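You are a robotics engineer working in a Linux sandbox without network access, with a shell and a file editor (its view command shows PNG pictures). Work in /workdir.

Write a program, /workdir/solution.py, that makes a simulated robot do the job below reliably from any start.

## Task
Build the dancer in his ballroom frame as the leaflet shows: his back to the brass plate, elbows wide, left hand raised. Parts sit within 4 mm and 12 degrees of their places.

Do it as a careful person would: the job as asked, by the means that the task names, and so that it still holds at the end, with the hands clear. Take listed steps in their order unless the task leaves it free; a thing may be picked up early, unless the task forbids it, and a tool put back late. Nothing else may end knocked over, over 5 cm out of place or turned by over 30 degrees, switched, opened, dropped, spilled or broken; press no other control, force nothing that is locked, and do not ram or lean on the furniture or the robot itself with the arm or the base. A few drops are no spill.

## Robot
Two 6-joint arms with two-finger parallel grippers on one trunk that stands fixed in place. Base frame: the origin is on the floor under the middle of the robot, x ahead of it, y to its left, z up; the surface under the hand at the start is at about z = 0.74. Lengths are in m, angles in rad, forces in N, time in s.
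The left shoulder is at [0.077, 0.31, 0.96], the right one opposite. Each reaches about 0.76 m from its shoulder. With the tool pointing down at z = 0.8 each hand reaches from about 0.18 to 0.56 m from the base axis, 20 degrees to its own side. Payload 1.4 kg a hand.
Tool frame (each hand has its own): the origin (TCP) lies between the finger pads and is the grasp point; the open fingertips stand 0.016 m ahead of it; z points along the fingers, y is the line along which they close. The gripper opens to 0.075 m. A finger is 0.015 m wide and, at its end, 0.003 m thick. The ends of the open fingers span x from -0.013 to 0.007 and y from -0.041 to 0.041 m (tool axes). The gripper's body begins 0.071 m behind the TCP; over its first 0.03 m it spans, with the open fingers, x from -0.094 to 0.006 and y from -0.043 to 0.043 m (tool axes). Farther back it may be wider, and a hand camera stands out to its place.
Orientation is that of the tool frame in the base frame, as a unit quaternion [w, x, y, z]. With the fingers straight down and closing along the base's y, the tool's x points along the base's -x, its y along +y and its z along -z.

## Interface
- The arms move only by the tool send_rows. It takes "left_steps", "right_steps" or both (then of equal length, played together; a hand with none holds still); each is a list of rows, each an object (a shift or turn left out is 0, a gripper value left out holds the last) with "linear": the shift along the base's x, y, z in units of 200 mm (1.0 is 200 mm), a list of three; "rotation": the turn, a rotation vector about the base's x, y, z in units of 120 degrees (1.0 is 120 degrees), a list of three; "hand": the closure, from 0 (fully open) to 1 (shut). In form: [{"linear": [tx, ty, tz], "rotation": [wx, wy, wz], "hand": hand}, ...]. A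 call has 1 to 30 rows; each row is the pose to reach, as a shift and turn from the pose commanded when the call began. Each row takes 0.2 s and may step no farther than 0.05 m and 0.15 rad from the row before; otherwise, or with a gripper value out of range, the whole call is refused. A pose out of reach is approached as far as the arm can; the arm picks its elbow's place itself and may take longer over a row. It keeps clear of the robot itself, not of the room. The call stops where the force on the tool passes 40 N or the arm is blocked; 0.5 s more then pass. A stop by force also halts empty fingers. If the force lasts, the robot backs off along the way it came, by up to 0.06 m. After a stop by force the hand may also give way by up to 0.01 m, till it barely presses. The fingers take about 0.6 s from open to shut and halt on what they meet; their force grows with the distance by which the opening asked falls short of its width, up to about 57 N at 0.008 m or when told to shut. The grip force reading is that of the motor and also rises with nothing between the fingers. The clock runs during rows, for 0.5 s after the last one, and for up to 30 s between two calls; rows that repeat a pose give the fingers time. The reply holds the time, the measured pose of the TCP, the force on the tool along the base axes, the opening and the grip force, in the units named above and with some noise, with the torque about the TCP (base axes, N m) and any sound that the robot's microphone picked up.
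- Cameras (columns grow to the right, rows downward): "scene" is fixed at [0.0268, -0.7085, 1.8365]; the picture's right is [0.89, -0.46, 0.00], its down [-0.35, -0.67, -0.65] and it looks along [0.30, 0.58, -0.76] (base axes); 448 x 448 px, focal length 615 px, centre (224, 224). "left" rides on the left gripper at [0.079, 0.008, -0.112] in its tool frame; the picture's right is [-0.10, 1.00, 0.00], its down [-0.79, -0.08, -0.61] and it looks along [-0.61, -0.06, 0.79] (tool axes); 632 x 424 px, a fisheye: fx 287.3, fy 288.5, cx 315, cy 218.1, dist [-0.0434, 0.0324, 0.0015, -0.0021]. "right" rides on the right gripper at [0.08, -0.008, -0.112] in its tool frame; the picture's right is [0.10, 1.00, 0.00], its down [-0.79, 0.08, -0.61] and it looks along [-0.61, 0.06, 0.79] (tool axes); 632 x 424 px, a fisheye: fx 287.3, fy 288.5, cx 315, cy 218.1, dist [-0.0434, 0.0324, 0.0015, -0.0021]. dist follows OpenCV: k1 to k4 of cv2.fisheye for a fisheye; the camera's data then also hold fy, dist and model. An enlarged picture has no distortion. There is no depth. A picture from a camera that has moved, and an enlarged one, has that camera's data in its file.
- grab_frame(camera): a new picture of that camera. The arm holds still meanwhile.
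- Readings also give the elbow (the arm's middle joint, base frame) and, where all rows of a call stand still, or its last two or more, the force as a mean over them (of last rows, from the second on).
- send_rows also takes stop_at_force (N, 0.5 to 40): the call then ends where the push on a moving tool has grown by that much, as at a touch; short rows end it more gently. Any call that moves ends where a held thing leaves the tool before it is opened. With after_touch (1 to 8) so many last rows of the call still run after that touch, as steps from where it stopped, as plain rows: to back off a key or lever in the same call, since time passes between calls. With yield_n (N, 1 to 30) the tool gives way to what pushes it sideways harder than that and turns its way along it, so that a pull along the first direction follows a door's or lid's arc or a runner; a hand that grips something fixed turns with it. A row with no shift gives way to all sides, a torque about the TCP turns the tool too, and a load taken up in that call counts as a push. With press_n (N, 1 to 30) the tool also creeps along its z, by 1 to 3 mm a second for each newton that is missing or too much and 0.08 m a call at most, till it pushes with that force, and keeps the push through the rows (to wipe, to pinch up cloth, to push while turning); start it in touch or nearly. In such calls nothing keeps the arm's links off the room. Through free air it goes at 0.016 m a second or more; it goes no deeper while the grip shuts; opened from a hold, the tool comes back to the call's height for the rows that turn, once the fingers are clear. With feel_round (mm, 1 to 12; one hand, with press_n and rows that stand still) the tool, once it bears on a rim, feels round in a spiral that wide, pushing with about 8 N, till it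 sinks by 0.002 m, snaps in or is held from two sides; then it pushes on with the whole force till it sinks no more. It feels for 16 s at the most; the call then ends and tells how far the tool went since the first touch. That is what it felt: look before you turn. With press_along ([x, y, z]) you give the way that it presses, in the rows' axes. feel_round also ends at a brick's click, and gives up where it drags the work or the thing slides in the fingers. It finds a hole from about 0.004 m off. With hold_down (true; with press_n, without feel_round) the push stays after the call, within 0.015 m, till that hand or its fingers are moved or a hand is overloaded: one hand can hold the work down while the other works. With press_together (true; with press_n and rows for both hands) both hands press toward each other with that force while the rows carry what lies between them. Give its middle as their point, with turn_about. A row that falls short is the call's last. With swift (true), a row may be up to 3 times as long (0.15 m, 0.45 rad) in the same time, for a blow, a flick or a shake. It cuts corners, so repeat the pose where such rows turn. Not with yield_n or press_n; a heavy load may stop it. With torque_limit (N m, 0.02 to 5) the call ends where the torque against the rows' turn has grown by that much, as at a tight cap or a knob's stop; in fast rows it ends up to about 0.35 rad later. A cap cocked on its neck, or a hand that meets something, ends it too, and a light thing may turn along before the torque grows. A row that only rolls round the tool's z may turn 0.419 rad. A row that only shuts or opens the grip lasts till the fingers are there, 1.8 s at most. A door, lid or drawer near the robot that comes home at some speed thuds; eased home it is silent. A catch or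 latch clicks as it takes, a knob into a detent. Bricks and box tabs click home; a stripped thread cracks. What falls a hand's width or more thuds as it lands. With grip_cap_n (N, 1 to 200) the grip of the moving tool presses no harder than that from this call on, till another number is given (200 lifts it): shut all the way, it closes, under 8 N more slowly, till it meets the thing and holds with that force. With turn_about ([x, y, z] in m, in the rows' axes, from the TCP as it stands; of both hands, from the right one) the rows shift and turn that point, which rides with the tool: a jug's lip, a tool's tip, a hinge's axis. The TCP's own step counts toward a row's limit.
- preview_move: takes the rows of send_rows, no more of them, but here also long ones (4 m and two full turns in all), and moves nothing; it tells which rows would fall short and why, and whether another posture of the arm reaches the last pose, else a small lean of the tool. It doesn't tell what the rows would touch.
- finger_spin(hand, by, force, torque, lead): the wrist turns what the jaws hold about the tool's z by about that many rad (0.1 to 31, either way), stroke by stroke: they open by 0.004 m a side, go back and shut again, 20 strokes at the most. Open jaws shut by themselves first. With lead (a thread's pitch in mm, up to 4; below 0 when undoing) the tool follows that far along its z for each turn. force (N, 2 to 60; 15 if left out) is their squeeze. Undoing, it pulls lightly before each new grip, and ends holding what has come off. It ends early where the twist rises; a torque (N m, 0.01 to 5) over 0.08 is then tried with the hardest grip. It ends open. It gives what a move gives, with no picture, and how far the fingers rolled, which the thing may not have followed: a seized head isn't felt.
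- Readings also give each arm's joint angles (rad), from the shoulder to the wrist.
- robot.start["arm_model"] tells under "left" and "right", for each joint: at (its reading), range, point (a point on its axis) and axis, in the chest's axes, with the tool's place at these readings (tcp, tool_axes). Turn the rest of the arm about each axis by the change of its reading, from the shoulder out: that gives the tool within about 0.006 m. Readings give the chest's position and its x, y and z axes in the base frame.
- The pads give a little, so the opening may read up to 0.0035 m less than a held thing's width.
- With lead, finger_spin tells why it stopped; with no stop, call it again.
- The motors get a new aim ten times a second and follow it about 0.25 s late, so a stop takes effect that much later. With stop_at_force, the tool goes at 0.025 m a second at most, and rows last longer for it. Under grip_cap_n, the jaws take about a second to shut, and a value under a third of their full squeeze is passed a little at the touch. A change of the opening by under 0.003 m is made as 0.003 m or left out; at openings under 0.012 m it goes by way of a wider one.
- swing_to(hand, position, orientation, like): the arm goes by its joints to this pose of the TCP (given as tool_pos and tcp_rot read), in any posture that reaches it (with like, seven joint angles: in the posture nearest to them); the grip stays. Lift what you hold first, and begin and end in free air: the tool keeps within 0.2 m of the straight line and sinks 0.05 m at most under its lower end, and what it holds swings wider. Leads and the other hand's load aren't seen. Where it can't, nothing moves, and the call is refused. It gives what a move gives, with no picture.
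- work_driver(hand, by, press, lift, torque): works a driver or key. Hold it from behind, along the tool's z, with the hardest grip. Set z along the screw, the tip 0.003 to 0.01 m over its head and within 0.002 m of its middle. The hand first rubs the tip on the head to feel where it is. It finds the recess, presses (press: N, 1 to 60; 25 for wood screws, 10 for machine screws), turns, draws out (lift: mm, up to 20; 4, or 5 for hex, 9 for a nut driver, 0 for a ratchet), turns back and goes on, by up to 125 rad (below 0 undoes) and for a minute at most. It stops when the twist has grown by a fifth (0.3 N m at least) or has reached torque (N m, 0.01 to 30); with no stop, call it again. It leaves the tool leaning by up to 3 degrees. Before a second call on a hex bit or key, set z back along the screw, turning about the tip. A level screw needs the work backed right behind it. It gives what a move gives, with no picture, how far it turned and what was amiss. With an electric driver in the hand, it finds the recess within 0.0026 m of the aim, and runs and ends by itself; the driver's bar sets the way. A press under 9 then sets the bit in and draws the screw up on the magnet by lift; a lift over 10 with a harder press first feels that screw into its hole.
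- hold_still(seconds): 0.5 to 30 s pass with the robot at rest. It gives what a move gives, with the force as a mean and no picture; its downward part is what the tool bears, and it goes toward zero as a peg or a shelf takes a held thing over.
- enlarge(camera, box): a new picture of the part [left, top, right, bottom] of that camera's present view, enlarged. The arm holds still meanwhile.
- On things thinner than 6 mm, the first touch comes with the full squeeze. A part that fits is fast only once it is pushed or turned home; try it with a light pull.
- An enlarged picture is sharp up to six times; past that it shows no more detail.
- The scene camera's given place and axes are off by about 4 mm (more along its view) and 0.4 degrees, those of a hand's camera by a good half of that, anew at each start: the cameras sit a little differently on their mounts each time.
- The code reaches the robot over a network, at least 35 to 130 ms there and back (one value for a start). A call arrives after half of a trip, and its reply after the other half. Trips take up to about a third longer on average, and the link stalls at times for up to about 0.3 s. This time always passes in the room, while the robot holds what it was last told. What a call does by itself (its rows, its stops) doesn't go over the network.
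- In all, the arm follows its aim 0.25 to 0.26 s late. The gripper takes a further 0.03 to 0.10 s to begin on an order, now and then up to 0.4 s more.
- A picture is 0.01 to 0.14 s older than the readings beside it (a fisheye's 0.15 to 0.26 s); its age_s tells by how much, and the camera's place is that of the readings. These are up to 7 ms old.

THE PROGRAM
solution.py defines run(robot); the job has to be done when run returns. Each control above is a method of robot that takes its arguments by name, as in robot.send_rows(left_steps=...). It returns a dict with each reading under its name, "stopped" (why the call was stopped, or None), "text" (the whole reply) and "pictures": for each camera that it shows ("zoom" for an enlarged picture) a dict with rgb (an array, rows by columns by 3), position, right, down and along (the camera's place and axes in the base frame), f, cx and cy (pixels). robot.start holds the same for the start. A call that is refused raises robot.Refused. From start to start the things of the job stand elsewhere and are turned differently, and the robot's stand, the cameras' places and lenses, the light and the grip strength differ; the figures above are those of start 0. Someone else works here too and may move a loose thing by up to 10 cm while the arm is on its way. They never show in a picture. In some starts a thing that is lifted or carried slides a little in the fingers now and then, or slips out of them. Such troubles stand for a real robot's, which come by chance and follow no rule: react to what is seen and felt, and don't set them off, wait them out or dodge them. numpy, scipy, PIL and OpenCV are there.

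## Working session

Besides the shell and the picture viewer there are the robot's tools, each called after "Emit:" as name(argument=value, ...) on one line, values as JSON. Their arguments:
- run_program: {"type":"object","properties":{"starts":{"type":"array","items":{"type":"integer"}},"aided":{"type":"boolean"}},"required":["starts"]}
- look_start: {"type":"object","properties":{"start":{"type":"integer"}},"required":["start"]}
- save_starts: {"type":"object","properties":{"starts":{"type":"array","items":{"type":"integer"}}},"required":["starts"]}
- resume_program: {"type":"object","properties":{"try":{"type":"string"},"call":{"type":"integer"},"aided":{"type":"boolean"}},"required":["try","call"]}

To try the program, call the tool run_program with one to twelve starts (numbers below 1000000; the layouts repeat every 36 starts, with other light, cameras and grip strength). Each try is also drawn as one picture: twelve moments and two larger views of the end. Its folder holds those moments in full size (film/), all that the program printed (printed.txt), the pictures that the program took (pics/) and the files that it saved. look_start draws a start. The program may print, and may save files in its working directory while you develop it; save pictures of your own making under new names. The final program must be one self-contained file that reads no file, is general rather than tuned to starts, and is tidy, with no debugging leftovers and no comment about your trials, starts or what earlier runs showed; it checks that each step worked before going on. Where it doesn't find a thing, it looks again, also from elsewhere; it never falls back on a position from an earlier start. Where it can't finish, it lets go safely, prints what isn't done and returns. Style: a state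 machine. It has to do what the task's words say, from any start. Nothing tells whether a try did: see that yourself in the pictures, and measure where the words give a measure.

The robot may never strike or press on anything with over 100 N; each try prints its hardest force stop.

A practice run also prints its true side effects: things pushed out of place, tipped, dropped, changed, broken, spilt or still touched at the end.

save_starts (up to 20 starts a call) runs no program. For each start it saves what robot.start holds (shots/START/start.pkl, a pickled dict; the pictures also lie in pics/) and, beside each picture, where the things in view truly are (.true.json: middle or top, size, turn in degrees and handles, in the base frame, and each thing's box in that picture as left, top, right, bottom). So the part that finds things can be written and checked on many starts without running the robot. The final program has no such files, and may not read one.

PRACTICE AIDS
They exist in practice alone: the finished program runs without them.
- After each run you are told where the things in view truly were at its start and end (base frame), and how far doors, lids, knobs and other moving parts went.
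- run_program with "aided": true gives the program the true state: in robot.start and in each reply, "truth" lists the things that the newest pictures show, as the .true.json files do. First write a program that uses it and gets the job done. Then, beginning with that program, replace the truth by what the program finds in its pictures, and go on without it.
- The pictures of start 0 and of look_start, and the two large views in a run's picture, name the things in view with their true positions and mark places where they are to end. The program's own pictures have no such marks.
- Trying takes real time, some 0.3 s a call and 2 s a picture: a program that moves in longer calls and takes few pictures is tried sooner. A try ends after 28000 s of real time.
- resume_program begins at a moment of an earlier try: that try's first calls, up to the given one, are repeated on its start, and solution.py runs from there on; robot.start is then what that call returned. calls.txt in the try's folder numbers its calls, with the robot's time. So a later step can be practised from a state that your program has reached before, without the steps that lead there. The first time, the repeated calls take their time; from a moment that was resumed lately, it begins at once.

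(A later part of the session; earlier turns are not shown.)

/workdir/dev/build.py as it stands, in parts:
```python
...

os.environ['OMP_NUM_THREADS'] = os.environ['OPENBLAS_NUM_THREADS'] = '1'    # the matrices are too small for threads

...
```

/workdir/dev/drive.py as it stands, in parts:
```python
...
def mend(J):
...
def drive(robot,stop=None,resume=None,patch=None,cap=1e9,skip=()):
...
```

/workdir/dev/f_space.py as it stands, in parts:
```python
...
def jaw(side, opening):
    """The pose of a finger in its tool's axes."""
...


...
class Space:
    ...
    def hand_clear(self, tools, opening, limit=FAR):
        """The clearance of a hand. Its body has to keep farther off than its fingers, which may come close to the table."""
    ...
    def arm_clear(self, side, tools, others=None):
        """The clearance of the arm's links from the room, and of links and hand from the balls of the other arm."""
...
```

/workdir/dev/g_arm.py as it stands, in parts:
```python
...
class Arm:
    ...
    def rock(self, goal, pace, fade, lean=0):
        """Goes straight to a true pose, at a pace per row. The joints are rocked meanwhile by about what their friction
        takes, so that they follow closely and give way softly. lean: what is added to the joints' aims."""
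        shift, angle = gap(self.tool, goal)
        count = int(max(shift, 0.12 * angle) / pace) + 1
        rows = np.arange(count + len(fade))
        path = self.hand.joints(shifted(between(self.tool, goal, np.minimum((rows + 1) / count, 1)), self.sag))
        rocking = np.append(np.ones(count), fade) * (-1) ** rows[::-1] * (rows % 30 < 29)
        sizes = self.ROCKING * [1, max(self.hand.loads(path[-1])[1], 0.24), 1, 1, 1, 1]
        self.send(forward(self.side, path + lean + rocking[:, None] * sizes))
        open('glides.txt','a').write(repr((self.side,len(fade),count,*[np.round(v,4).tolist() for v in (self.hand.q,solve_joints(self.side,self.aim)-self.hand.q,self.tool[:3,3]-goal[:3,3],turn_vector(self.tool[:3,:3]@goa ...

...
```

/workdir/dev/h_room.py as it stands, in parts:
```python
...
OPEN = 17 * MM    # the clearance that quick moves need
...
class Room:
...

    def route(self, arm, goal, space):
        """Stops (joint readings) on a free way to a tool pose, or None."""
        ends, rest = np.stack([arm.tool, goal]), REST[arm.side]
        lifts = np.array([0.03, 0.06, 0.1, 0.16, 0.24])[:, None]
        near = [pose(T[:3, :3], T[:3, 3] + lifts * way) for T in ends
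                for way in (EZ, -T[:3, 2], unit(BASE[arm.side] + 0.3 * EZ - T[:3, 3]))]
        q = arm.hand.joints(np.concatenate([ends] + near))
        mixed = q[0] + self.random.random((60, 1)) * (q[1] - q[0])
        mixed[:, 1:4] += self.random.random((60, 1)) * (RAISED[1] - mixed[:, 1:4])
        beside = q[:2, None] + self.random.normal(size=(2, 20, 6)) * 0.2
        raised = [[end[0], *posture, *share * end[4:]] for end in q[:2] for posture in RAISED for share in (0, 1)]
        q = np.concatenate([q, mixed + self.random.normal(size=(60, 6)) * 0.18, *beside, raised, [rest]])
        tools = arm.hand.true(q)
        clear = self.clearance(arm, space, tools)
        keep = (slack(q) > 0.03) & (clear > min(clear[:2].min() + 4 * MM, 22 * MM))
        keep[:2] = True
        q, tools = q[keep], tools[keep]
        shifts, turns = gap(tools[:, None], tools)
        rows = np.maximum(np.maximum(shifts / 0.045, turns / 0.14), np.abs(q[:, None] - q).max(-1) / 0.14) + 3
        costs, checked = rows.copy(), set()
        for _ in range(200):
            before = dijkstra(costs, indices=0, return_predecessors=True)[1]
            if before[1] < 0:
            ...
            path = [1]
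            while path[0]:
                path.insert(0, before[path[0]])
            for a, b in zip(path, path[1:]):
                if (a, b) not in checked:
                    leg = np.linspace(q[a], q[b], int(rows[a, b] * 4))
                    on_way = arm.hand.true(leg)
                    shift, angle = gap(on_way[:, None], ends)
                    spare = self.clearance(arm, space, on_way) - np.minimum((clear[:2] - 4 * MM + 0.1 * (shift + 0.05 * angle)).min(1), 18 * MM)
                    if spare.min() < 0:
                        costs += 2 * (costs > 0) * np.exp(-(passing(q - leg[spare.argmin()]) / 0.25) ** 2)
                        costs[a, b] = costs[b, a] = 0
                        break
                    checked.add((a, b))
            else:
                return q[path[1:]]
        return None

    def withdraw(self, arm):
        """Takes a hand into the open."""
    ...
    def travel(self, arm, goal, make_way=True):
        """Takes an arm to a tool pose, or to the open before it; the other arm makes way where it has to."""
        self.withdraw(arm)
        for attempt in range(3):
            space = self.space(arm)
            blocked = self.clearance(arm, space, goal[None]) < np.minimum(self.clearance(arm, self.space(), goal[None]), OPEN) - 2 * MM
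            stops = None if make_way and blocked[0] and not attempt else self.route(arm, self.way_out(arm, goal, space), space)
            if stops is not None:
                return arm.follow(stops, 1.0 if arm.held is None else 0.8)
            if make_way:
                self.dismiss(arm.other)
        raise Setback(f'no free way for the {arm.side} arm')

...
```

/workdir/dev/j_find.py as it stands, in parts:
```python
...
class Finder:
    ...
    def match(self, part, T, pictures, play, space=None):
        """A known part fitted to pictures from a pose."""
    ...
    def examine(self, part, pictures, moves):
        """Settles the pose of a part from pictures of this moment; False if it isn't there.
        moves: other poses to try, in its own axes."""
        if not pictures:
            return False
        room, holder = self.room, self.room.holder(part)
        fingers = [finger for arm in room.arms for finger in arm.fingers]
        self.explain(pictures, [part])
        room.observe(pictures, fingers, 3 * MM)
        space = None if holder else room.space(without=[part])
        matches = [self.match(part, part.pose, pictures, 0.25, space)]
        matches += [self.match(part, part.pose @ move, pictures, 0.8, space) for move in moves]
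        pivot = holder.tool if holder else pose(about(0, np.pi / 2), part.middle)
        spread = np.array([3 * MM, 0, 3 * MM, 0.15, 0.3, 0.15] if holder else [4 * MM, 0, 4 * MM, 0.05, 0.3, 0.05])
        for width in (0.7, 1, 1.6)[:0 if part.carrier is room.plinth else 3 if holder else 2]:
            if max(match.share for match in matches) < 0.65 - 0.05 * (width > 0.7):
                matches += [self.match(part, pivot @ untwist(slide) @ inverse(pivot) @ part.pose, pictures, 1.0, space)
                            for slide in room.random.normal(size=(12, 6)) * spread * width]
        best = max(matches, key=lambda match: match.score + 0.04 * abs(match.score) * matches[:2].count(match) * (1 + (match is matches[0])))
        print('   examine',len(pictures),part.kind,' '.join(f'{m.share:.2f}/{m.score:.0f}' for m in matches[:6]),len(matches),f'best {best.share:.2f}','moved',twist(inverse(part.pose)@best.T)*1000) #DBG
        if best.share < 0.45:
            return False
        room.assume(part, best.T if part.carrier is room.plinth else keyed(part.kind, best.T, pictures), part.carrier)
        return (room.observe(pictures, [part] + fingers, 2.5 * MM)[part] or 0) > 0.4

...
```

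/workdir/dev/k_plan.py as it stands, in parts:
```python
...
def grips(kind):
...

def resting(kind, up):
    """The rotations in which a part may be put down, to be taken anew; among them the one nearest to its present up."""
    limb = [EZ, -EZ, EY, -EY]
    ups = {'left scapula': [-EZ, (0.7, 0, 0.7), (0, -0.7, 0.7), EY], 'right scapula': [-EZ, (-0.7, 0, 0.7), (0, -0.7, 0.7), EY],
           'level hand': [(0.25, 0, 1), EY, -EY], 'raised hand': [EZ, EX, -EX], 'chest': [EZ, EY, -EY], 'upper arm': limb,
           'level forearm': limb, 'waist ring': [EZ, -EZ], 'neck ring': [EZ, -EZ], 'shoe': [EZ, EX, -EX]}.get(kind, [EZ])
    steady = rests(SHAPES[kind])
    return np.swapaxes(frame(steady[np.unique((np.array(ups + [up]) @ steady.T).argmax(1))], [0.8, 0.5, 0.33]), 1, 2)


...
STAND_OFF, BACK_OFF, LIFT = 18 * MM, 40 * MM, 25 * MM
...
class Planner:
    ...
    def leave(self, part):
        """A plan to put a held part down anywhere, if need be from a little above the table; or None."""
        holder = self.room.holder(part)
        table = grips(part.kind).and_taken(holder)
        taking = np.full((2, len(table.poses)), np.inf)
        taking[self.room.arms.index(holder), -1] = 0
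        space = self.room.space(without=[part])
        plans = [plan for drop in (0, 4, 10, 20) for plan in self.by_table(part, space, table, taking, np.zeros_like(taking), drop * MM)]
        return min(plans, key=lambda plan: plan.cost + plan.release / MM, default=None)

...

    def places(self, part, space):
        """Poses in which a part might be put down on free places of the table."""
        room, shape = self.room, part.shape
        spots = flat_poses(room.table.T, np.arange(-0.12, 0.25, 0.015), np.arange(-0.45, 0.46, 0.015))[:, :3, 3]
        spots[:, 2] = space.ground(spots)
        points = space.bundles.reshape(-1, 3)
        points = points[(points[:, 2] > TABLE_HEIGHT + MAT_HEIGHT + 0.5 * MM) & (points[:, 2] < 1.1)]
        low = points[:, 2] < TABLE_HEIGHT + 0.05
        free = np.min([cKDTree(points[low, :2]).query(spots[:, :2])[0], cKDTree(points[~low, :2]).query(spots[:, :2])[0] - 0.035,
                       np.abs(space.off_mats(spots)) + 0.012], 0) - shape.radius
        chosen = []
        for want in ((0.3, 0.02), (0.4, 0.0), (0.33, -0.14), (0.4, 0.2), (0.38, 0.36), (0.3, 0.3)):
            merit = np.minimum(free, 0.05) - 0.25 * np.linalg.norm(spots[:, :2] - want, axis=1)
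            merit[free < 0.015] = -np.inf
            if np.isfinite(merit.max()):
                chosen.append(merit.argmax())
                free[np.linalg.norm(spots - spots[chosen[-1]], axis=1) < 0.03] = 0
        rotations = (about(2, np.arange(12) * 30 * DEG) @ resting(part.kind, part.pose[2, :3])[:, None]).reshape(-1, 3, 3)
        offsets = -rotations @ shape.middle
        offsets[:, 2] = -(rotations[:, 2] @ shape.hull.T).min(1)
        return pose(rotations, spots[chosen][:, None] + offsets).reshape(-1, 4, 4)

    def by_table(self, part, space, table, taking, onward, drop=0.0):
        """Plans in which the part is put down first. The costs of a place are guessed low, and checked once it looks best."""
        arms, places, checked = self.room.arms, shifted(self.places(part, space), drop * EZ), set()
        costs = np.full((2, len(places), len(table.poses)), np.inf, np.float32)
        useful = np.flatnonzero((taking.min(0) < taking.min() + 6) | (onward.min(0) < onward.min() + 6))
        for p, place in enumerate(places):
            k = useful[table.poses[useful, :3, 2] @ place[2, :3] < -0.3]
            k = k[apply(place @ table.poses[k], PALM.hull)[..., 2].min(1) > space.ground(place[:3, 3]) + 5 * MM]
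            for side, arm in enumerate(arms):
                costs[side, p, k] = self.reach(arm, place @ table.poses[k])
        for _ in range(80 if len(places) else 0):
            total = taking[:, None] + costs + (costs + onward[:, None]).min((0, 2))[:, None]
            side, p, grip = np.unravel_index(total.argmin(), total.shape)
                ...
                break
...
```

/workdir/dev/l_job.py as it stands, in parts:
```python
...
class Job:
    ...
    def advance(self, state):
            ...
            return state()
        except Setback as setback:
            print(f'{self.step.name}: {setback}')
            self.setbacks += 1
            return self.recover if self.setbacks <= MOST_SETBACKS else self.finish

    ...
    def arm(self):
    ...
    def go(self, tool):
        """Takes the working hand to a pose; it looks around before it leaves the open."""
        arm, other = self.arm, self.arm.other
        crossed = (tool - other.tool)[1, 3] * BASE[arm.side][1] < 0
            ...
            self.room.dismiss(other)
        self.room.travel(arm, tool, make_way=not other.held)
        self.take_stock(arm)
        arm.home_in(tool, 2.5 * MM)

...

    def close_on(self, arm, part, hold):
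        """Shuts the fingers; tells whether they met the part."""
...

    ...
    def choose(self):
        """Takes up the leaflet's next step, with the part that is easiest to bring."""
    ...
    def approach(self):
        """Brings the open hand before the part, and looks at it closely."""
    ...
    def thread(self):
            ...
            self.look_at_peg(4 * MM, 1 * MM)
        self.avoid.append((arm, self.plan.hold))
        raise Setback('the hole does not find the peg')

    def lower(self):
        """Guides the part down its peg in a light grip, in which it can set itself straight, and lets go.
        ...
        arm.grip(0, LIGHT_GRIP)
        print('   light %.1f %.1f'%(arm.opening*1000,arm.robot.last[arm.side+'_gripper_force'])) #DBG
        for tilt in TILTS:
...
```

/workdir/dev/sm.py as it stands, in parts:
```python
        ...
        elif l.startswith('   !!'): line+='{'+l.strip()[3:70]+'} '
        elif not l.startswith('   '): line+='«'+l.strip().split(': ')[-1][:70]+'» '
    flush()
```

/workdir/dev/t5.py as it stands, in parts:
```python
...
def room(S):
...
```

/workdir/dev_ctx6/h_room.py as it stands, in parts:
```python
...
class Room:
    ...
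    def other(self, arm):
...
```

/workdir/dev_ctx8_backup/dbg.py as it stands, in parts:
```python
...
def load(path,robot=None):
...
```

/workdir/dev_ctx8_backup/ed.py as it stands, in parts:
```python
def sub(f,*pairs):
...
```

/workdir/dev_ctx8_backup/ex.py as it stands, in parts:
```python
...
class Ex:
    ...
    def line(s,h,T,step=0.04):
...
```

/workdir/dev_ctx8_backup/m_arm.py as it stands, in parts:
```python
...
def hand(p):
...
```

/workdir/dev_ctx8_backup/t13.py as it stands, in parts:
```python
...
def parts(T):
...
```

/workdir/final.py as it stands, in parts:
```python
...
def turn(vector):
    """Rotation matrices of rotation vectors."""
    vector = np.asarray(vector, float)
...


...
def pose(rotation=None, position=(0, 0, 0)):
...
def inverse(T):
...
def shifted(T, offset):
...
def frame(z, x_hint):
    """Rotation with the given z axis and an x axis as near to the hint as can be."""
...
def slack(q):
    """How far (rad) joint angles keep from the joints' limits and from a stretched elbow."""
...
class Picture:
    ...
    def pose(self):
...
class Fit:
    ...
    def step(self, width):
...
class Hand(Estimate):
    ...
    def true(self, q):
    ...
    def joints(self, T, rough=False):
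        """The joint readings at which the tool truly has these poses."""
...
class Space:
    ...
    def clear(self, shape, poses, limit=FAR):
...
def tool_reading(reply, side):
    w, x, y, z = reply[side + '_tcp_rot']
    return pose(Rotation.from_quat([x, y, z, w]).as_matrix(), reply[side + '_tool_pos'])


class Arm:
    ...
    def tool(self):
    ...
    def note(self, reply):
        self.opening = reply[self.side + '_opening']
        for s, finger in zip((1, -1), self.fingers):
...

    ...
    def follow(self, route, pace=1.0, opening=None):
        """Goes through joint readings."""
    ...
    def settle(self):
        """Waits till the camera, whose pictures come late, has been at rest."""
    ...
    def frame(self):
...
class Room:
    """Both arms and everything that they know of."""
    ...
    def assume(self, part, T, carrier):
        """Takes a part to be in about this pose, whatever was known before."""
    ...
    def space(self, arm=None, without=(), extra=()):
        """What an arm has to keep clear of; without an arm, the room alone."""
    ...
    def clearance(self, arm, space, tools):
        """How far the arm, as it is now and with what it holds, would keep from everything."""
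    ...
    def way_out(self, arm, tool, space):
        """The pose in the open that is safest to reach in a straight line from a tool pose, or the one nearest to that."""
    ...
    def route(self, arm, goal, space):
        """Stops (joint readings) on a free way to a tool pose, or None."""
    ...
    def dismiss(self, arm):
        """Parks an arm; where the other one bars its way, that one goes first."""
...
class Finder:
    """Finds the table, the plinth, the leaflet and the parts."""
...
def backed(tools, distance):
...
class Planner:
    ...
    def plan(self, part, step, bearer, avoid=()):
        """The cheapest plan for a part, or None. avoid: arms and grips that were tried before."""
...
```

```bash
cd /workdir; for s in 0 1 2 3 4 5 6 7; do echo == $s; tail -12 runs/032_start$s/log.txt | cut -c1-220; done
```

```text
== 0
    return state()
  File "/workdir/dev/l_job.py", line 361, in lower
    self.let_go(arm, 6 * MM)
    ~~~~~~~~~~~^^^^^^^^^^^^^
  File "/workdir/dev/l_job.py", line 171, in let_go
    ways = backed(arm.tool[None], np.linspace(BACK_OFF, BACK_OFF / 2, 5)[:, None])
  File "/workdir/dev/k_plan.py", line 80, in backed
    return shifted(tools, -distance * tools[..., :3, 2])
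  File "/workdir/dev/a_geom.py", line 68, in shifted
    out[..., :3, 3] += offset
ValueError: non-broadcastable output operand with shape (1,3) doesn't match the broadcast shape (5,3)
[184 t=264 real=579 cpu=75 mem=433] END
== 1
    return state()
  File "/workdir/dev/l_job.py", line 361, in lower
    self.let_go(arm, 6 * MM)
    ~~~~~~~~~~~^^^^^^^^^^^^^
  File "/workdir/dev/l_job.py", line 171, in let_go
    ways = backed(arm.tool[None], np.linspace(BACK_OFF, BACK_OFF / 2, 5)[:, None])
  File "/workdir/dev/k_plan.py", line 80, in backed
    return shifted(tools, -distance * tools[..., :3, 2])
  File "/workdir/dev/a_geom.py", line 68, in shifted
    out[..., :3, 3] += offset
ValueError: non-broadcastable output operand with shape (1,3) doesn't match the broadcast shape (5,3)
[206 t=276 real=662 cpu=66 mem=436] END
== 2
    return state()
  File "/workdir/dev/l_job.py", line 361, in lower
    self.let_go(arm, 6 * MM)
    ~~~~~~~~~~~^^^^^^^^^^^^^
  File "/workdir/dev/l_job.py", line 171, in let_go
    ways = backed(arm.tool[None], np.linspace(BACK_OFF, BACK_OFF / 2, 5)[:, None])
  File "/workdir/dev/k_plan.py", line 80, in backed
    return shifted(tools, -distance * tools[..., :3, 2])
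  File "/workdir/dev/a_geom.py", line 68, in shifted
    out[..., :3, 3] += offset
ValueError: non-broadcastable output operand with shape (1,3) doesn't match the broadcast shape (5,3)
[367 t=437 real=1082 cpu=152 mem=449] END
== 3
    return state()
  File "/workdir/dev/l_job.py", line 361, in lower
    self.let_go(arm, 6 * MM)
    ~~~~~~~~~~~^^^^^^^^^^^^^
  File "/workdir/dev/l_job.py", line 171, in let_go
    ways = backed(arm.tool[None], np.linspace(BACK_OFF, BACK_OFF / 2, 5)[:, None])
  File "/workdir/dev/k_plan.py", line 80, in backed
    return shifted(tools, -distance * tools[..., :3, 2])
  File "/workdir/dev/a_geom.py", line 68, in shifted
    out[..., :3, 3] += offset
ValueError: non-broadcastable output operand with shape (1,3) doesn't match the broadcast shape (5,3)
[202 t=269 real=689 cpu=71 mem=431] END
== 4
    return state()
  File "/workdir/dev/l_job.py", line 361, in lower
    self.let_go(arm, 6 * MM)
    ~~~~~~~~~~~^^^^^^^^^^^^^
  File "/workdir/dev/l_job.py", line 171, in let_go
    ways = backed(arm.tool[None], np.linspace(BACK_OFF, BACK_OFF / 2, 5)[:, None])
  File "/workdir/dev/k_plan.py", line 80, in backed
    return shifted(tools, -distance * tools[..., :3, 2])
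  File "/workdir/dev/a_geom.py", line 68, in shifted
    out[..., :3, 3] += offset
ValueError: non-broadcastable output operand with shape (1,3) doesn't match the broadcast shape (5,3)
[219 t=310 real=713 cpu=89 mem=438] END
== 5
    return state()
  File "/workdir/dev/l_job.py", line 361, in lower
    self.let_go(arm, 6 * MM)
    ~~~~~~~~~~~^^^^^^^^^^^^^
  File "/workdir/dev/l_job.py", line 171, in let_go
    ways = backed(arm.tool[None], np.linspace(BACK_OFF, BACK_OFF / 2, 5)[:, None])
  File "/workdir/dev/k_plan.py", line 80, in backed
    return shifted(tools, -distance * tools[..., :3, 2])
  File "/workdir/dev/a_geom.py", line 68, in shifted
    out[..., :3, 3] += offset
ValueError: non-broadcastable output operand with shape (1,3) doesn't match the broadcast shape (5,3)
[192 t=293 real=728 cpu=102 mem=431] END
== 6
    return state()
  File "/workdir/dev/l_job.py", line 361, in lower
    self.let_go(arm, 6 * MM)
    ~~~~~~~~~~~^^^^^^^^^^^^^
  File "/workdir/dev/l_job.py", line 171, in let_go
    ways = backed(arm.tool[None], np.linspace(BACK_OFF, BACK_OFF / 2, 5)[:, None])
  File "/workdir/dev/k_plan.py", line 80, in backed
    return shifted(tools, -distance * tools[..., :3, 2])
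  File "/workdir/dev/a_geom.py", line 68, in shifted
    out[..., :3, 3] += offset
ValueError: non-broadcastable output operand with shape (1,3) doesn't match the broadcast shape (5,3)
[203 t=274 real=722 cpu=73 mem=437] END
== 7
    return state()
  File "/workdir/dev/l_job.py", line 271, in put_down
    self.let_go(arm, 11 * MM)
    ~~~~~~~~~~~^^^^^^^^^^^^^^
  File "/workdir/dev/l_job.py", line 171, in let_go
    ways = backed(arm.tool[None], np.linspace(BACK_OFF, BACK_OFF / 2, 5)[:, None])
  File "/workdir/dev/k_plan.py", line 80, in backed
    return shifted(tools, -distance * tools[..., :3, 2])
  File "/workdir/dev/a_geom.py", line 68, in shifted
    out[..., :3, 3] += offset
ValueError: non-broadcastable output operand with shape (1,3) doesn't match the broadcast shape (5,3)
[178 t=240 real=616 cpu=85 mem=442] END
```

```bash
cd /workdir/dev; cat dbg.py; sed -n 55,75p a_geom.py; cat ed.py; python sm.py 032
```

```text
"""dev harness: call counting, checkpoints"""
import pickle,io,time,os,sys,resource
import numpy as np
from b_shape import Shape
def registry():
    R={}
    for mod in list(sys.modules.values()):
        if getattr(mod,'__file__',None) and '/workdir/dev/' in mod.__file__ and os.path.basename(mod.__file__)[1]=='_':
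            for k,v in vars(mod).items():
                if isinstance(v,Shape): R[k]=v
                elif isinstance(v,(list,dict)) and k.isupper():
                    for kk,vv in (v.items() if isinstance(v,dict) else enumerate(v)):
                        if isinstance(vv,Shape): R[f'{k}/{kk}']=vv
    return R
class Spy:
    def __init__(s,robot,first=0):
        s.robot=robot;s.start=robot.start;s.Refused=robot.Refused;s.n=first;s.last=robot.start;s.t0=time.time();s.clock=0
    def __getattr__(s,name):
        f=getattr(s.robot,name)
        def call(**k):
            r=f(**k);s.n+=1;s.last=r;s.clock=r.get('clock',s.clock)
            if not isinstance(s.robot,Replay):
                with open('replies.pkl','ab') as out: pickle.dump((s.n,name,{**r,'pictures':{c:{**p,'rgb':None} for c,p in r.get('pictures',{}).items()}}),out)
            if r.get('stopped') or 'short' in r.get('text',''): print('   !!',s.n,name,r.get('stopped'),[l for l in r['text'].split('\n') if 'short' in l])
            for l in r.get('text','').split('\n'):
                if 'sound' in l.lower() or 'heard' in l.lower(): print('   !!',s.n,l)
            return r
        return call
    def stamp(s): return f"[{s.n} t={s.clock:.0f} real={time.time()-s.t0:.0f} cpu={time.process_time():.0f} mem={resource.getrusage(0).ru_maxrss//1024}]"
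class Diverged(Exception): pass
class Replay:
    """serves the recorded replies of a run from call n+1 on"""
    class Refused(Exception): pass
    def __init__(s,run,n=0):
        s.run,s.n,s.replies=run,n,{}
        with open(f'/workdir/runs/{run}/replies.pkl','rb') as f:
            while f.peek(1):
                k,name,r=pickle.load(f);s.replies[k]=name,r
        p=f'/workdir/runs/{run}/start.pkl';s.start=pickle.load(open(p,'rb')) if os.path.exists(p) else None
    def __getattr__(s,name):
        def call(**k):
            import pc,cv2
            s.n+=1
            if s.n not in s.replies or s.replies[s.n][0]!=name: raise Diverged((s.n,name))
            r=s.replies[s.n][1]
            if name in('grab_frame','enlarge'): r={**r,'pictures':{c:{**p,'rgb':cv2.imread(pc.find(s.run,s.n))[...,::-1]} for c,p in r['pictures'].items()}}
            return r
        return call
def dump(obj,path):
    ids={id(v):k for k,v in registry().items()}
    class P(pickle.Pickler):
        def persistent_id(s,o):
            if isinstance(o,Spy): return 'ROBOT'
            if isinstance(o,Shape): return ids.get(id(o))
    with open(path,'wb') as f: P(f).dump(obj)
def load(path,robot=None):
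    R=registry()
    class U(pickle.Unpickler):
        def persistent_load(s,k): return robot if k=='ROBOT' else R[k]
    return U(open(path,'rb')).load()
    back = np.swapaxes(T[..., :3, :3], -1, -2)
    return pose(back, -(back @ T[..., :3, 3:])[..., 0])


def apply(T, points):
    points = np.asarray(points, float)
    if T.ndim == 2:
        return points @ T[:3, :3].T + T[:3, 3]
    return points @ np.swapaxes(T[..., :3, :3], -1, -2) + T[..., None, :3, 3]


def shifted(T, offset):
    out = T.copy()
    out[..., :3, 3] += offset
    return out


def gap(A, B):
    """Distance and angle between two poses."""
    cosine = (np.einsum('...ij,...ij->...', A[..., :3, :3], B[..., :3, :3]) - 1) / 2
    return np.linalg.norm(A[..., :3, 3] - B[..., :3, 3], axis=-1), np.arccos(np.clip(cosine, -1, 1))
def sub(f,*pairs):
    s=open('/workdir/dev/'+f).read()
    for a,b in pairs:
        assert s.count(a)==1,(f,a,s.count(a))
        s=s.replace(a,b)
    open('/workdir/dev/'+f,'w').write(s)
== 032_start0
  left shoe        @ 129/ 375s Ls4 >C1r24 «Traceback (most recent call last):» «File "/workdir/dev/drive.py", line 39, in drive» «File "/workdir/dev/l_job.py", line 28, in advance» «File "/workdir/dev/l_job.py", line 361, in lower» «File "/workdir/dev/l_job.py", line 171, in let_go» «File "/workdir/dev/k_plan.py", line 80, in backed» «File "/workdir/dev/a_geom.py", line 68, in shifted» «non-broadcastable output operand with shape (1,3) doesn't match the br»  END real=579 cpu=75 mem=433
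== 032_start1
  left shoe        @ 143/ 460s Ls4 >C1r24 «Traceback (most recent call last):» «File "/workdir/dev/drive.py", line 39, in drive» «File "/workdir/dev/l_job.py", line 28, in advance» «File "/workdir/dev/l_job.py", line 361, in lower» «File "/workdir/dev/l_job.py", line 171, in let_go» «File "/workdir/dev/k_plan.py", line 80, in backed» «File "/workdir/dev/a_geom.py", line 68, in shifted» «non-broadcastable output operand with shape (1,3) doesn't match the br»  END real=662 cpu=66 mem=436
== 032_start2
  left shoe        @ 151/ 533s seek@151 Ls4 >C1r24 «Traceback (most recent call last):» «File "/workdir/dev/drive.py", line 39, in drive» «File "/workdir/dev/l_job.py", line 28, in advance» «File "/workdir/dev/l_job.py", line 361, in lower» «File "/workdir/dev/l_job.py", line 171, in let_go» «File "/workdir/dev/k_plan.py", line 80, in backed» «File "/workdir/dev/a_geom.py", line 68, in shifted» «non-broadcastable output operand with shape (1,3) doesn't match the br»  END real=1082 cpu=152 mem=449
== 032_start3
  left shoe        @ 147/ 484s Ls3 >C1r13 «Traceback (most recent call last):» «File "/workdir/dev/drive.py", line 39, in drive» «File "/workdir/dev/l_job.py", line 28, in advance» «File "/workdir/dev/l_job.py", line 361, in lower» «File "/workdir/dev/l_job.py", line 171, in let_go» «File "/workdir/dev/k_plan.py", line 80, in backed» «File "/workdir/dev/a_geom.py", line 68, in shifted» «non-broadcastable output operand with shape (1,3) doesn't match the br»  END real=689 cpu=71 mem=431
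== 032_start4
  left shoe        @ 153/ 489s Ls7 «the plinth has moved» recover@161 Ls5 >C3r24 «Traceback (most recent call last):» «File "/workdir/dev/drive.py", line 39, in drive» «File "/workdir/dev/l_job.py", line 28, in advance» «File "/workdir/dev/l_job.py", line 361, in lower» «File "/workdir/dev/l_job.py", line 171, in let_go» «File "/workdir/dev/k_plan.py", line 80, in backed» «File "/workdir/dev/a_geom.py", line 68, in shifted» «non-broadcastable output operand with shape (1,3) doesn't match the br»  END real=713 cpu=89 mem=438
== 032_start5
  left shoe        @ 134/ 481s Ls6 «no free way for the left arm» recover@136 Ls5 >C1r2 «Traceback (most recent call last):» «File "/workdir/dev/drive.py", line 39, in drive» «File "/workdir/dev/l_job.py", line 28, in advance» «File "/workdir/dev/l_job.py", line 361, in lower» «File "/workdir/dev/l_job.py", line 171, in let_go» «File "/workdir/dev/k_plan.py", line 80, in backed» «File "/workdir/dev/a_geom.py", line 68, in shifted» «non-broadcastable output operand with shape (1,3) doesn't match the br»  END real=728 cpu=102 mem=431
== 032_start6
  left shoe        @ 148/ 515s Ls3 >C1r13 «Traceback (most recent call last):» «File "/workdir/dev/drive.py", line 39, in drive» «File "/workdir/dev/l_job.py", line 28, in advance» «File "/workdir/dev/l_job.py", line 361, in lower» «File "/workdir/dev/l_job.py", line 171, in let_go» «File "/workdir/dev/k_plan.py", line 80, in backed» «File "/workdir/dev/a_geom.py", line 68, in shifted» «non-broadcastable output operand with shape (1,3) doesn't match the br»  END real=722 cpu=73 mem=437
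== 032_start7
  left shoe        @ 148/ 496s Rt11 put_down@168 «Traceback (most recent call last):» «File "/workdir/dev/drive.py", line 39, in drive» «File "/workdir/dev/l_job.py", line 28, in advance» «File "/workdir/dev/l_job.py", line 271, in put_down» «File "/workdir/dev/l_job.py", line 171, in let_go» «File "/workdir/dev/k_plan.py", line 80, in backed» «File "/workdir/dev/a_geom.py", line 68, in shifted» «non-broadcastable output operand with shape (1,3) doesn't match the br»  END real=616 cpu=85 mem=442
```

```bash
cd /workdir/dev; python - <<'EOF'
from ed import sub
sub('l_job.py',("""        ways = backed(arm.tool[None], np.linspace(BACK_OFF, BACK_OFF / 2, 5)[:, None])
""","""        ways = np.array([backed(arm.tool, distance) for distance in np.linspace(BACK_OFF, BACK_OFF / 2, 5)])
"""),
("""        except Setback as setback:
            print(f'{self.step.name}: {setback}')
""","""        except (Setback, ArithmeticError, LookupError, ValueError) as setback:
            print(f'{self.step.name}: {setback}')
            if not isinstance(setback,Setback): import traceback,sys;traceback.print_exc(file=sys.stdout) #DBG
"""))
sub('sm.py',("""        elif not l.startswith('   '): line""","""        elif l.startswith('  File'): pass
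        elif not l.startswith('   '): line"""))
EOF
cat > t25.py <<'EOF'
"""mock run: perfect robot, vision stubbed, random failures. t25.py RUN_startS failure_rate seed"""
import os,glob,sys,time,traceback
os.environ['OMP_NUM_THREADS']=os.environ['OPENBLAS_NUM_THREADS']='1'
from l_job import *
import l_job,j_find,dbg,drive,builtins
np.set_printoptions(precision=1,suppress=True,linewidth=200)
run,rate,seed=sys.argv[1],float(sys.argv[2]),int(sys.argv[3]);rng=np.random.default_rng(seed)
os.makedirs('/tmp/mock',exist_ok=True);os.chdir('/tmp/mock')
class Mock:
    class Refused(Exception): pass
    def __init__(s): s.n=0;s.rows=0
    def setup(s,J):
        s.J=J;s.T={a.side:a.aim.copy() for a in J.room.arms};s.o={a.side:a.opening for a in J.room.arms}
    def reply(s):
        r={'stopped':None};s.n+=1
        for k,T in s.T.items():
            x,y,z,w=Rotation.from_matrix(T[:3,:3]).as_quat();r[k+'_tcp_rot']=[w,x,y,z];r[k+'_tool_pos']=T[:3,3].copy();r[k+'_opening']=s.o[k];r[k+'_gripper_force']=0;r[k+'_ft_force']=r[k+'_ft_torque']=[0,0,0]
        s.last=r;return r
    def hold_still(s,seconds): return s.reply()
    def send_rows(s,**k):
        side='left' if 'left_steps' in k else 'right';rows=k[side+'_steps'];T0=s.T[side];prev=T0;s.rows+=len(rows)
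        for row in rows:
            T=pose(turn(np.array(row['rotation'])*120*DEG)@T0[:3,:3],T0[:3,3]+np.array(row['linear'])*.2)
            a,b=gap(T,prev)
            if a>.05 or b>.15: raise s.Refused(f'row too long {a:.3f} {b:.3f}')
            prev=T
        s.T[side]=T
        if 'hand' in row:
            o=(1-row['hand'])*WIDEST;arm=[a for a in s.J.room.arms if a.side==side][0]
            if o==0:
                caller=sys._getframe(3).f_code.co_name
                o=s.o[side] if arm.held else s.J.plan.width-.001 if caller=='close_on' else 0
                if rng.random()<rate*(3 if caller=='recover' else 1): o=0
            s.o[side]=o
        return s.reply()
robot=Mock()
J,name=dbg.load(sorted(glob.glob(f'/workdir/runs/{run}/ck/*choose.pkl'))[0],robot);drive.mend(J);robot.setup(J)
home={p:(p.pose.copy()) for p in J.room.parts}
Room.snap=lambda s,arm,point=None,width=None:(arm.settle(),object())[1]
def observe(s,pictures,things,*a,**k): return {t:(0.9 if rng.random()>rate/8 else 0.1) for t in things}
Room.observe=observe
def examine(s,part,pictures,moves):
    if not pictures: print('  NO PICTURES',sys._getframe(1).f_code.co_name);return False
    if sys._getframe(1).f_code.co_name=='verify' and rng.random()<4*rate: part.put(shifted(part.pose,.004*EZ),part.carrier)
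    return rng.random()>rate
Finder.examine=examine
Finder.take_stock=lambda s,arm,earlier:None
def comb(s,low,high):
    R=s.room;R.dismiss(R.arms[0]);R.dismiss(R.arms[1])
    for p,T in home.items():
        if p not in R.parts: R.parts.append(p);R.assume(p,T,R.table)
Finder.comb=comb
l_job.hole_turn=lambda *a:0 if rng.random()>5*rate else None
real=builtins.print
def quiet(*a,**k):
    if not(a and str(a[0]).startswith('   ')): real(*a,**k)
builtins.print=quiet
state=getattr(J,name);t=time.time();cur=None;line=[]
while state:
    if J.step is not cur:
        if cur: real(f'{cur.name:17s}{time.time()-t:4.0f}s',' '.join(line),flush=True)
        cur=J.step;line=[];t=time.time()
    if state.__name__ not in('choose','decide','take','gauge','align','thread','lower','verify'): line.append(state.__name__)
    state=J.advance(state)
real(' '.join(line),'calls',robot.n,'rows',robot.rows)
EOF
(timeout 570 python t25.py 032_start5 0 0 > /tmp/a.txt 2>&1 &  timeout 570 python t25.py 032_start7 0.06 1 > /tmp/b.txt 2>&1; wait); cat /tmp/a.txt; echo; cut -c1-200 /tmp/b.txt
```

```text
left shoe: no free way for the left arm
left shoe          48s approach recover approach carry
right shoe         25s approach put_down approach carry
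left shin          10s approach carry
right shin         15s approach carry
left thigh          6s approach carry
right thigh         3s approach carry
pelvis              5s approach carry
lower waist ring    4s approach carry
upper waist ring   11s approach carry
chest               7s approach offer approach carry
left scapula        5s approach carry
right scapula       8s approach put_down approach carry
left upper arm      2s approach carry
right upper arm     4s approach carry
raised forearm     13s approach carry
level forearm       9s approach offer approach carry
raised hand         3s approach carry
level hand          3s approach carry
neck ring           2s approach carry
The dancer is built.
approach carry review finish calls 687 rows 6819

left shoe: the part is not where it was
left shoe          63s approach put_down approach recover seek approach put_down approach carry
right shoe: the fingers missed the part
right shoe         31s approach put_down approach recover approach carry
left shin: the part is not where it was
left shin          18s approach recover seek approach carry
right shin         13s approach carry
left thigh          6s approach carry
right thigh         3s approach carry
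pelvis             14s approach carry
lower waist ring   13s approach carry
upper waist ring   20s approach offer approach carry
chest              13s approach put_down approach carry
left scapula        9s approach offer approach carry
right scapula      39s approach offer approach carry
left upper arm     12s approach offer approach carry tamp
right upper arm: the part is not to be seen in the fingers
right upper arm: the part or its peg is not where it should be
right upper arm: the part is not to be seen in the fingers
right upper arm     8s approach recover carry recover recover set_aside carry
raised forearm     10s approach carry
level forearm      21s approach offer approach carry
raised hand: no free way for the right arm
raised hand        53s approach carry recover carry
level hand          3s approach carry
neck ring          10s approach carry
head: the part is not to be seen in the fingers
head: the part or its peg is not where it should be
The dancer is built.
approach recover put_down approach carry recover carry review finish calls 904 rows 9137
```

```bash
cd /workdir; grep -n -E "found|gone|anchor|SEEK|CHOOSE" runs/032_start2/log.txt | cut -c1-150; grep -c anchor runs/032_start*/log.txt
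```

```text
2:   anchor left 0.55 0.55 [-0. -0.]
3:   anchor right 0.37 0.55 [ -4.8 -21.6]
4:   anchor left 0.64 0.64 [0. 0.]
5:   anchor left 0.59 0.59 [-0. -0.]
6:   anchor left 0.57 0.57 [0. 0.]
7:   anchor right 0.63 0.64 [3.4 6.1]
8:   anchor right 0.62 0.62 [ 0. -0.]
9:   anchor right 0.55 0.27 [3.1 1.1]
10:   anchor right 0.62 0.62 [0. 0.]
11:   anchor right 0.62 0.62 [0. 0.]
12:   anchor right 0.53 0.53 [ 2.8 -0.4]
13:   anchor right 0.61 0.61 [0. 0.]
14:   found chest attempt 0 share 0.70 [552.1 -33.8 796.8]
15:   found upper arm attempt 0 share 0.86 [426.6 308.1 751.4]
16:   found upper arm attempt 0 share 0.81 [382.  -34.3 759. ]
17:   found level forearm attempt 0 share 0.78 [ 466.3 -220.6  751.7]
18:   found pelvis attempt 0 share 0.87 [528.8 358.7 785.5]
19:   found waist ring attempt 0 share 0.86 [ 262.5 -151.9  752.9]
20:   found left scapula attempt 0 share 0.81 [422.6 376.6 754.8]
21:   found waist ring attempt 0 share 0.87 [319.9 435.5 756.6]
22:   found level hand attempt 0 share 0.76 [ 366.2 -216.7  751.9]
31:   found shin attempt 0 share 0.88 [559.  535.5 778.1]
32:   found shoe attempt 0 share 0.91 [277.1 335.5 753.7]
41:   found shin attempt 0 share 0.84 [ 506.4 -148.1  779.2]
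50:   found thigh attempt 0 share 0.83 [500.  599.2 771.1]
51:   found right scapula attempt 0 share 0.84 [500.   29.4 758.6]
52:   found head attempt 0 share 0.63 [ 382.9 -145.9  768.7]
53:   found raised forearm attempt 0 share 0.82 [398.  568.7 770.5]
62:   found neck ring attempt 0 share 0.98 [344.8 588.2 745.3]
63:   found raised hand attempt 0 share 0.81 [503.7 424.  767.6]
64:   found thigh attempt 1 share 0.73 [ 321.  -232.   756.1]
65:[151 t=140 real=533 cpu=82 mem=415] SEEK left shoe 
66:   anchor left 0.28 0.28 [-0.  0.]
67:   anchor left 0.50 0.50 [ 0.5 -0.3]
68:   anchor right 0.57 0.57 [0. 0.]
69:   anchor right 0.50 0.50 [0. 0.]
70:   found shoe attempt 0 share 0.85 [319.5   6.7 755.2]
71:[312 t=302 real=873 cpu=143 mem=430] CHOOSE left shoe 
73:   anchor right 0.57 0.57 [ 6.8 -1.8]
81:   anchor right 0.63 0.63 [-0.  0.]
runs/032_start0/log.txt:14
runs/032_start1/log.txt:6
runs/032_start2/log.txt:18
runs/032_start3/log.txt:10
runs/032_start4/log.txt:10
runs/032_start5/log.txt:11
runs/032_start6/log.txt:12
runs/032_start7/log.txt:11
```

```bash
cd /workdir/dev; cat > /tmp/r.py <<'EOF'
import sys;sys.path.insert(0,'/workdir/dev')
import os,glob,time
os.environ['OMP_NUM_THREADS']=os.environ['OPENBLAS_NUM_THREADS']='1'
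from l_job import *
import dbg
np.set_printoptions(precision=2,suppress=True,linewidth=200)
J,name=dbg.load(sorted(glob.glob('/workdir/runs/032_start5/ck/*approach.pkl'))[0])
R=J.room;arm=J.arm;arm.opening=J.plan.opening
for s,f in zip((1,-1),arm.fingers): f.T=jaw(s,arm.opening)
o=arm.other;o.hand.q=REST[o.side];o.hand.T=o.hand.true(o.hand.q)
goal=backed(J.part.pose@J.plan.hold,BACK_OFF)
sp=R.space(arm)
g2=R.way_out(arm,goal,sp)
print(goal[:3,3],goal[:3,2],'q',arm.hand.joints(goal),'now',arm.hand.q,R.clearance(arm,sp,np.stack([arm.tool,goal,g2]))*1000,(g2-goal)[:3,3]*1000)
print('hand',sp.hand_clear(np.stack([goal,g2]),arm.opening)*1000,'arm',sp.arm_clear(arm.side,np.stack([goal,g2]))*1000,slack(arm.hand.joints(np.stack([goal,g2]))))
for i in range(6):
    t=time.time();r=R.route(arm,g2,sp);print(None if r is None else len(r),time.time()-t)
EOF
python /tmp/r.py; grep -n "def arm_clear" -A22 f_space.py
```

```text
[0.3  0.31 0.79] [ 0.28  0.53 -0.8 ] q [-0.59  0.33  1.1   0.19  0.65  1.73] now [ 0.7  -0.45  0.2   1.2   0.01  0.  ] [25.    8.98 17.77] [19.74 -2.97  1.2 ]
hand [ 8.98 17.77] arm [39.62 18.59] [0.33 0.28]
None 4.832059621810913
2 0.12947559356689453
None 4.4943883419036865
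None 4.7949018478393555
None 4.2672810554504395
None 4.768798589706421
84:    def arm_clear(self, side, tools, others=None):
85-        """The clearance of the arm's links from the room, and of links and hand from the balls of the other arm."""
86-        others = self.balls if others is None else others
87-        self.tree = self.tree or cKDTree(self.bundles.reshape(-1, 3)[::2])
88-        balls = ball_centres(side, solve_joints(side, tools))
89-        centres, radii = balls[:, 3:], BALL_RADII[3:]
90-        apart = np.minimum(self.tree.query(centres, distance_upper_bound=0.1)[0], centres[..., 2] - TABLE_HEIGHT - MAT_HEIGHT)
91-        out = (apart - radii).min(1) - 8 * MM
92-        if others is not None:
93-            links_apart = np.linalg.norm(centres[:, :, None] - others, axis=-1) - radii[:, None] - BALL_RADII
94-            local = apply(inverse(tools), others)
95-            hand_apart = np.minimum(PALM.depth(local), HAND_ROOM.depth(local)) - BALL_RADII
96-            out = np.minimum(out, np.minimum(links_apart.min((1, 2)), hand_apart.min(1)) - 15 * MM)
97-        own = apply(inverse(tools), balls[:, :5])
98-        return np.minimum(out, (np.minimum(PALM.depth(own), HAND_ROOM.depth(own)) - BALL_RADII[:5]).min(1))
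```

```bash
cd /workdir/dev; python - <<'EOF'
from ed import sub
sub('h_room.py',
('''    def route(self, arm, goal, space):
        """Stops (joint readings) on a free way to a tool pose, or None."""''','''    def route(self, arm, goal, space, margin=OPEN + 1 * MM):
        """Stops (joint readings) on a way to a tool pose that is free by the margin, or None."""'''),
("(clear > min(clear[:2].min() + 4 * MM, 22 * MM))","(clear > min(clear[:2].min(), margin) + 4 * MM)"),
("""                    spare = self.clearance(arm, space, on_way) - np.minimum((clear[:2] - 4 * MM + 0.1 * (shift + 0.05 * angle)).min(1), 18 * MM)
""","""                    needed = (clear[:2] - 4 * MM + 0.1 * (shift + 0.05 * angle)).min(1).clip(max=margin)
                    spare = self.clearance(arm, space, on_way) - needed
"""),
('''        """Takes an arm to a tool pose, or to the open before it; the other arm makes way where it has to."""
        self.withdraw(arm)
        for attempt in range(3):
''','''        """Takes an arm to a tool pose, or to the open before it. The other arm makes way where it has to;
        where there is only a narrow way, the arm goes slowly."""
        self.withdraw(arm)
        for attempt, (margin, pace) in enumerate([(18 * MM, 1), (18 * MM, 1), (13 * MM, 0.5), (10 * MM, 0.3)]):
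'''),
("self.route(arm, self.way_out(arm, goal, space), space)","self.route(arm, self.way_out(arm, goal, space), space, margin)"),
("arm.follow(stops, 1.0 if arm.held is None else 0.8)","arm.follow(stops, pace if arm.held is None else 0.8 * pace)"))
sub('l_job.py',("""        self.room.travel(arm, tool, make_way=not other.held)
""","""        self.avoid.append((arm, self.plan.hold))
        self.room.travel(arm, tool, make_way=not other.held)
        self.avoid.pop()
"""),
('''        """Takes the working hand to a pose; it looks around before it leaves the open."""''',
'''        """Takes the working hand to a pose; it looks around before it leaves the open.
        Where it doesn't get there, its grip stays among those to avoid."""'''))
sub('j_find.py',("""        for width in (0.7, 1, 1.6)[:0 if part.carrier is room.plinth else 3 if holder else 2]:
            if max(match.share for match in matches) < 0.65 - 0.05 * (width > 0.7):
""","""        widths = [] if part.carrier is room.plinth else [0.7, 1, 1.6] if holder else [0.7, 1]
        for width, enough in zip(widths, (0.65, 0.6, 0.6)):
            if max(match.share for match in matches) < enough:
"""))
EOF
sed -i 's/for i in range(6):/for m in (.013,.013,.013,.01,.01,.01):/; s/R.route(arm,g2,sp)/R.route(arm,g2,sp,m)/' /tmp/r.py; python /tmp/r.py; (timeout 150 python t25.py 032_start1 0.25 2 > /tmp/a.txt 2>&1 &  timeout 150 python t25.py 032_start0 0.15 3 > /tmp/b.txt 2>&1; wait); grep -v ': the' /tmp/a.txt | cut -c1-300; echo; grep -v ': the' /tmp/b.txt | cut -c1-300
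```

```text
[0.3  0.31 0.79] [ 0.28  0.53 -0.8 ] q [-0.59  0.33  1.1   0.19  0.65  1.73] now [ 0.7  -0.45  0.2   1.2   0.01  0.  ] [25.    8.98 17.77] [19.74 -2.97  1.2 ]
hand [ 8.98 17.77] arm [39.62 18.59] [0.33 0.28]
3 4.150883197784424
2 0.13225150108337402
None 4.6713385581970215
2 0.21310710906982422
3 2.124695301055908
2 0.13156795501708984

left shoe          23s approach recover seek approach carry recover tamp
right shoe         11s approach put_down approach carry
left shin           4s approach carry
right shin         22s approach carry recover seek approach recover seek approach carry
left thigh          4s approach recover carry
right thigh        25s approach recover seek approach carry tamp tamp recover approach carry
pelvis             53s approach carry tamp tamp recover approach carry tamp tamp recover approach carry tamp tamp recover approach recover review approach recover approach carry recover set_aside carry
```

```bash
cd /workdir/dev; python - <<'EOF'
from ed import sub
sub('k_plan.py',
('''def resting(kind, up):
    """The rotations in which a part may be put down, to be taken anew; among them the one nearest to its present up."""''',
'''def resting(kind, *more):
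    """The rotations in which a part may be put down, to be taken anew; among them those nearest to more upward directions."""'''),
("np.array(ups + [up])","np.array([*ups, *more])"),
('''    def places(self, part, space):
        """Poses in which a part might be put down on free places of the table."""''','''    def places(self, part, space, *ups):
        """Poses in which a part might be put down on free places of the table."""'''),
("resting(part.kind, part.pose[2, :3])[:, None]","resting(part.kind, part.pose[2, :3], *ups)[:, None]"),
("""        arms, places, checked = self.room.arms, shifted(self.places(part, space), drop * EZ), set()
""","""        ups = [-inverse(part.T)[:3, 2]] if drop else []
        arms, places, checked = self.room.arms, shifted(self.places(part, space, *ups), drop * EZ), set()
"""))
EOF
cat > /tmp/r.py <<'EOF'
import sys;sys.path.insert(0,'/workdir/dev')
import os,glob,time
os.environ['OMP_NUM_THREADS']=os.environ['OPENBLAS_NUM_THREADS']='1'
from l_job import *
import dbg
np.set_printoptions(precision=2,suppress=True,linewidth=200)
J,name=dbg.load(sorted(glob.glob('/workdir/runs/032_start5/ck/*approach.pkl'))[0])
R=J.room;arm=R.arms[0];rng=np.random.default_rng(0)
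for kind in ('pelvis','head','left scapula','shin','upper arm','raised hand'):
    p=[p for p in R.parts if p.kind==kind][0];g=grips(kind);o=[]
    for k in rng.choice(np.flatnonzero(g.costs<1.5),3):
        T0,c=p.pose,p.carrier
        arm.held=p;arm.opening=g.widths[k]-.001;p.put(arm.tool@inverse(g.poses[k]),arm.hand);t=time.time()
        pl=J.planner.leave(p);o.append(None if pl is None else '%.1f/%.0f/%.0fs'%(pl.cost,pl.release*1000,time.time()-t))
        p.put(T0,c);arm.held=None
    print(kind,o,flush=True)
EOF
timeout 200 python /tmp/r.py
```

```text
pelvis ['0.0/0/2s', '0.0/0/2s', '0.0/0/1s']
head ['0.0/0/3s', '0.0/0/5s', '0.0/0/2s']
left scapula ['0.0/0/2s', '0.0/0/2s', '0.0/20/2s']
shin ['0.0/0/15s', '0.0/0/5s', '0.0/0/14s']
upper arm [None, None, '0.0/10/12s']
raised hand ['0.0/4/10s', '0.0/0/2s', '1.3/0/9s']
```

```bash
cd /workdir/dev; python - <<'EOF'
from ed import sub
sub('k_plan.py',
('''def resting(kind, *more):
    """The rotations in which a part may be put down, to be taken anew; among them those nearest to more upward directions."""''',
'''def upright(ups):
    """The rotations that turn these directions upward."""
    return np.swapaxes(frame(ups, [0.8, 0.5, 0.33]), 1, 2)


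def resting(kind, up):
    """The rotations in which a part may be put down, to be taken anew; among them the one nearest to its present up."""'''),
("    return np.swapaxes(frame(steady[np.unique((np.array([*ups, *more]) @ steady.T).argmax(1))], [0.8, 0.5, 0.33]), 1, 2)",
 "    return upright(steady[np.unique((np.array(ups + [up]) @ steady.T).argmax(1))])"),
('''    def places(self, part, space, *ups):
        """Poses in which a part might be put down on free places of the table."""''','''    def places(self, part, space, rotations):
        """Poses, with these rotations and any turn about the upright, in which a part might be put down on free places of the table."""'''),
("resting(part.kind, part.pose[2, :3], *ups)[:, None]","rotations[:, None]"),
("""        ups = [-inverse(part.T)[:3, 2]] if drop else []
        arms, places, checked = self.room.arms, shifted(self.places(part, space, *ups), drop * EZ), set()
""","""        rotations = upright(-inverse(part.T)[None, :3, 2]) if drop else resting(part.kind, part.pose[2, :3])
        arms, places, checked = self.room.arms, shifted(self.places(part, space, rotations), drop * EZ), set()
"""),
('''        """Plans in which the part is put down first. The costs of a place are guessed low, and checked once it looks best."""''',
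'''        """Plans in which the part is put down first; with a drop, it is let go that high by a hand that points down.
        The costs of a place are guessed low, and checked once it looks best."""'''),
("for drop in (0, 4, 10, 20)","for drop in (0, 3, 10)"))
EOF
timeout 200 python /tmp/r.py
```

```text
pelvis ['0.0/0/1s', '0.0/0/1s', '0.0/0/1s']
head ['0.0/0/2s', '0.0/0/2s', '0.0/0/1s']
left scapula ['0.0/0/1s', '0.0/0/1s', '0.0/3/1s']
shin ['0.0/0/6s', '0.0/0/4s', '0.0/0/6s']
upper arm ['0.0/3/1s', '0.0/3/1s', '0.0/3/6s']
raised hand ['0.0/3/8s', '0.0/0/1s', '1.3/0/8s']
```

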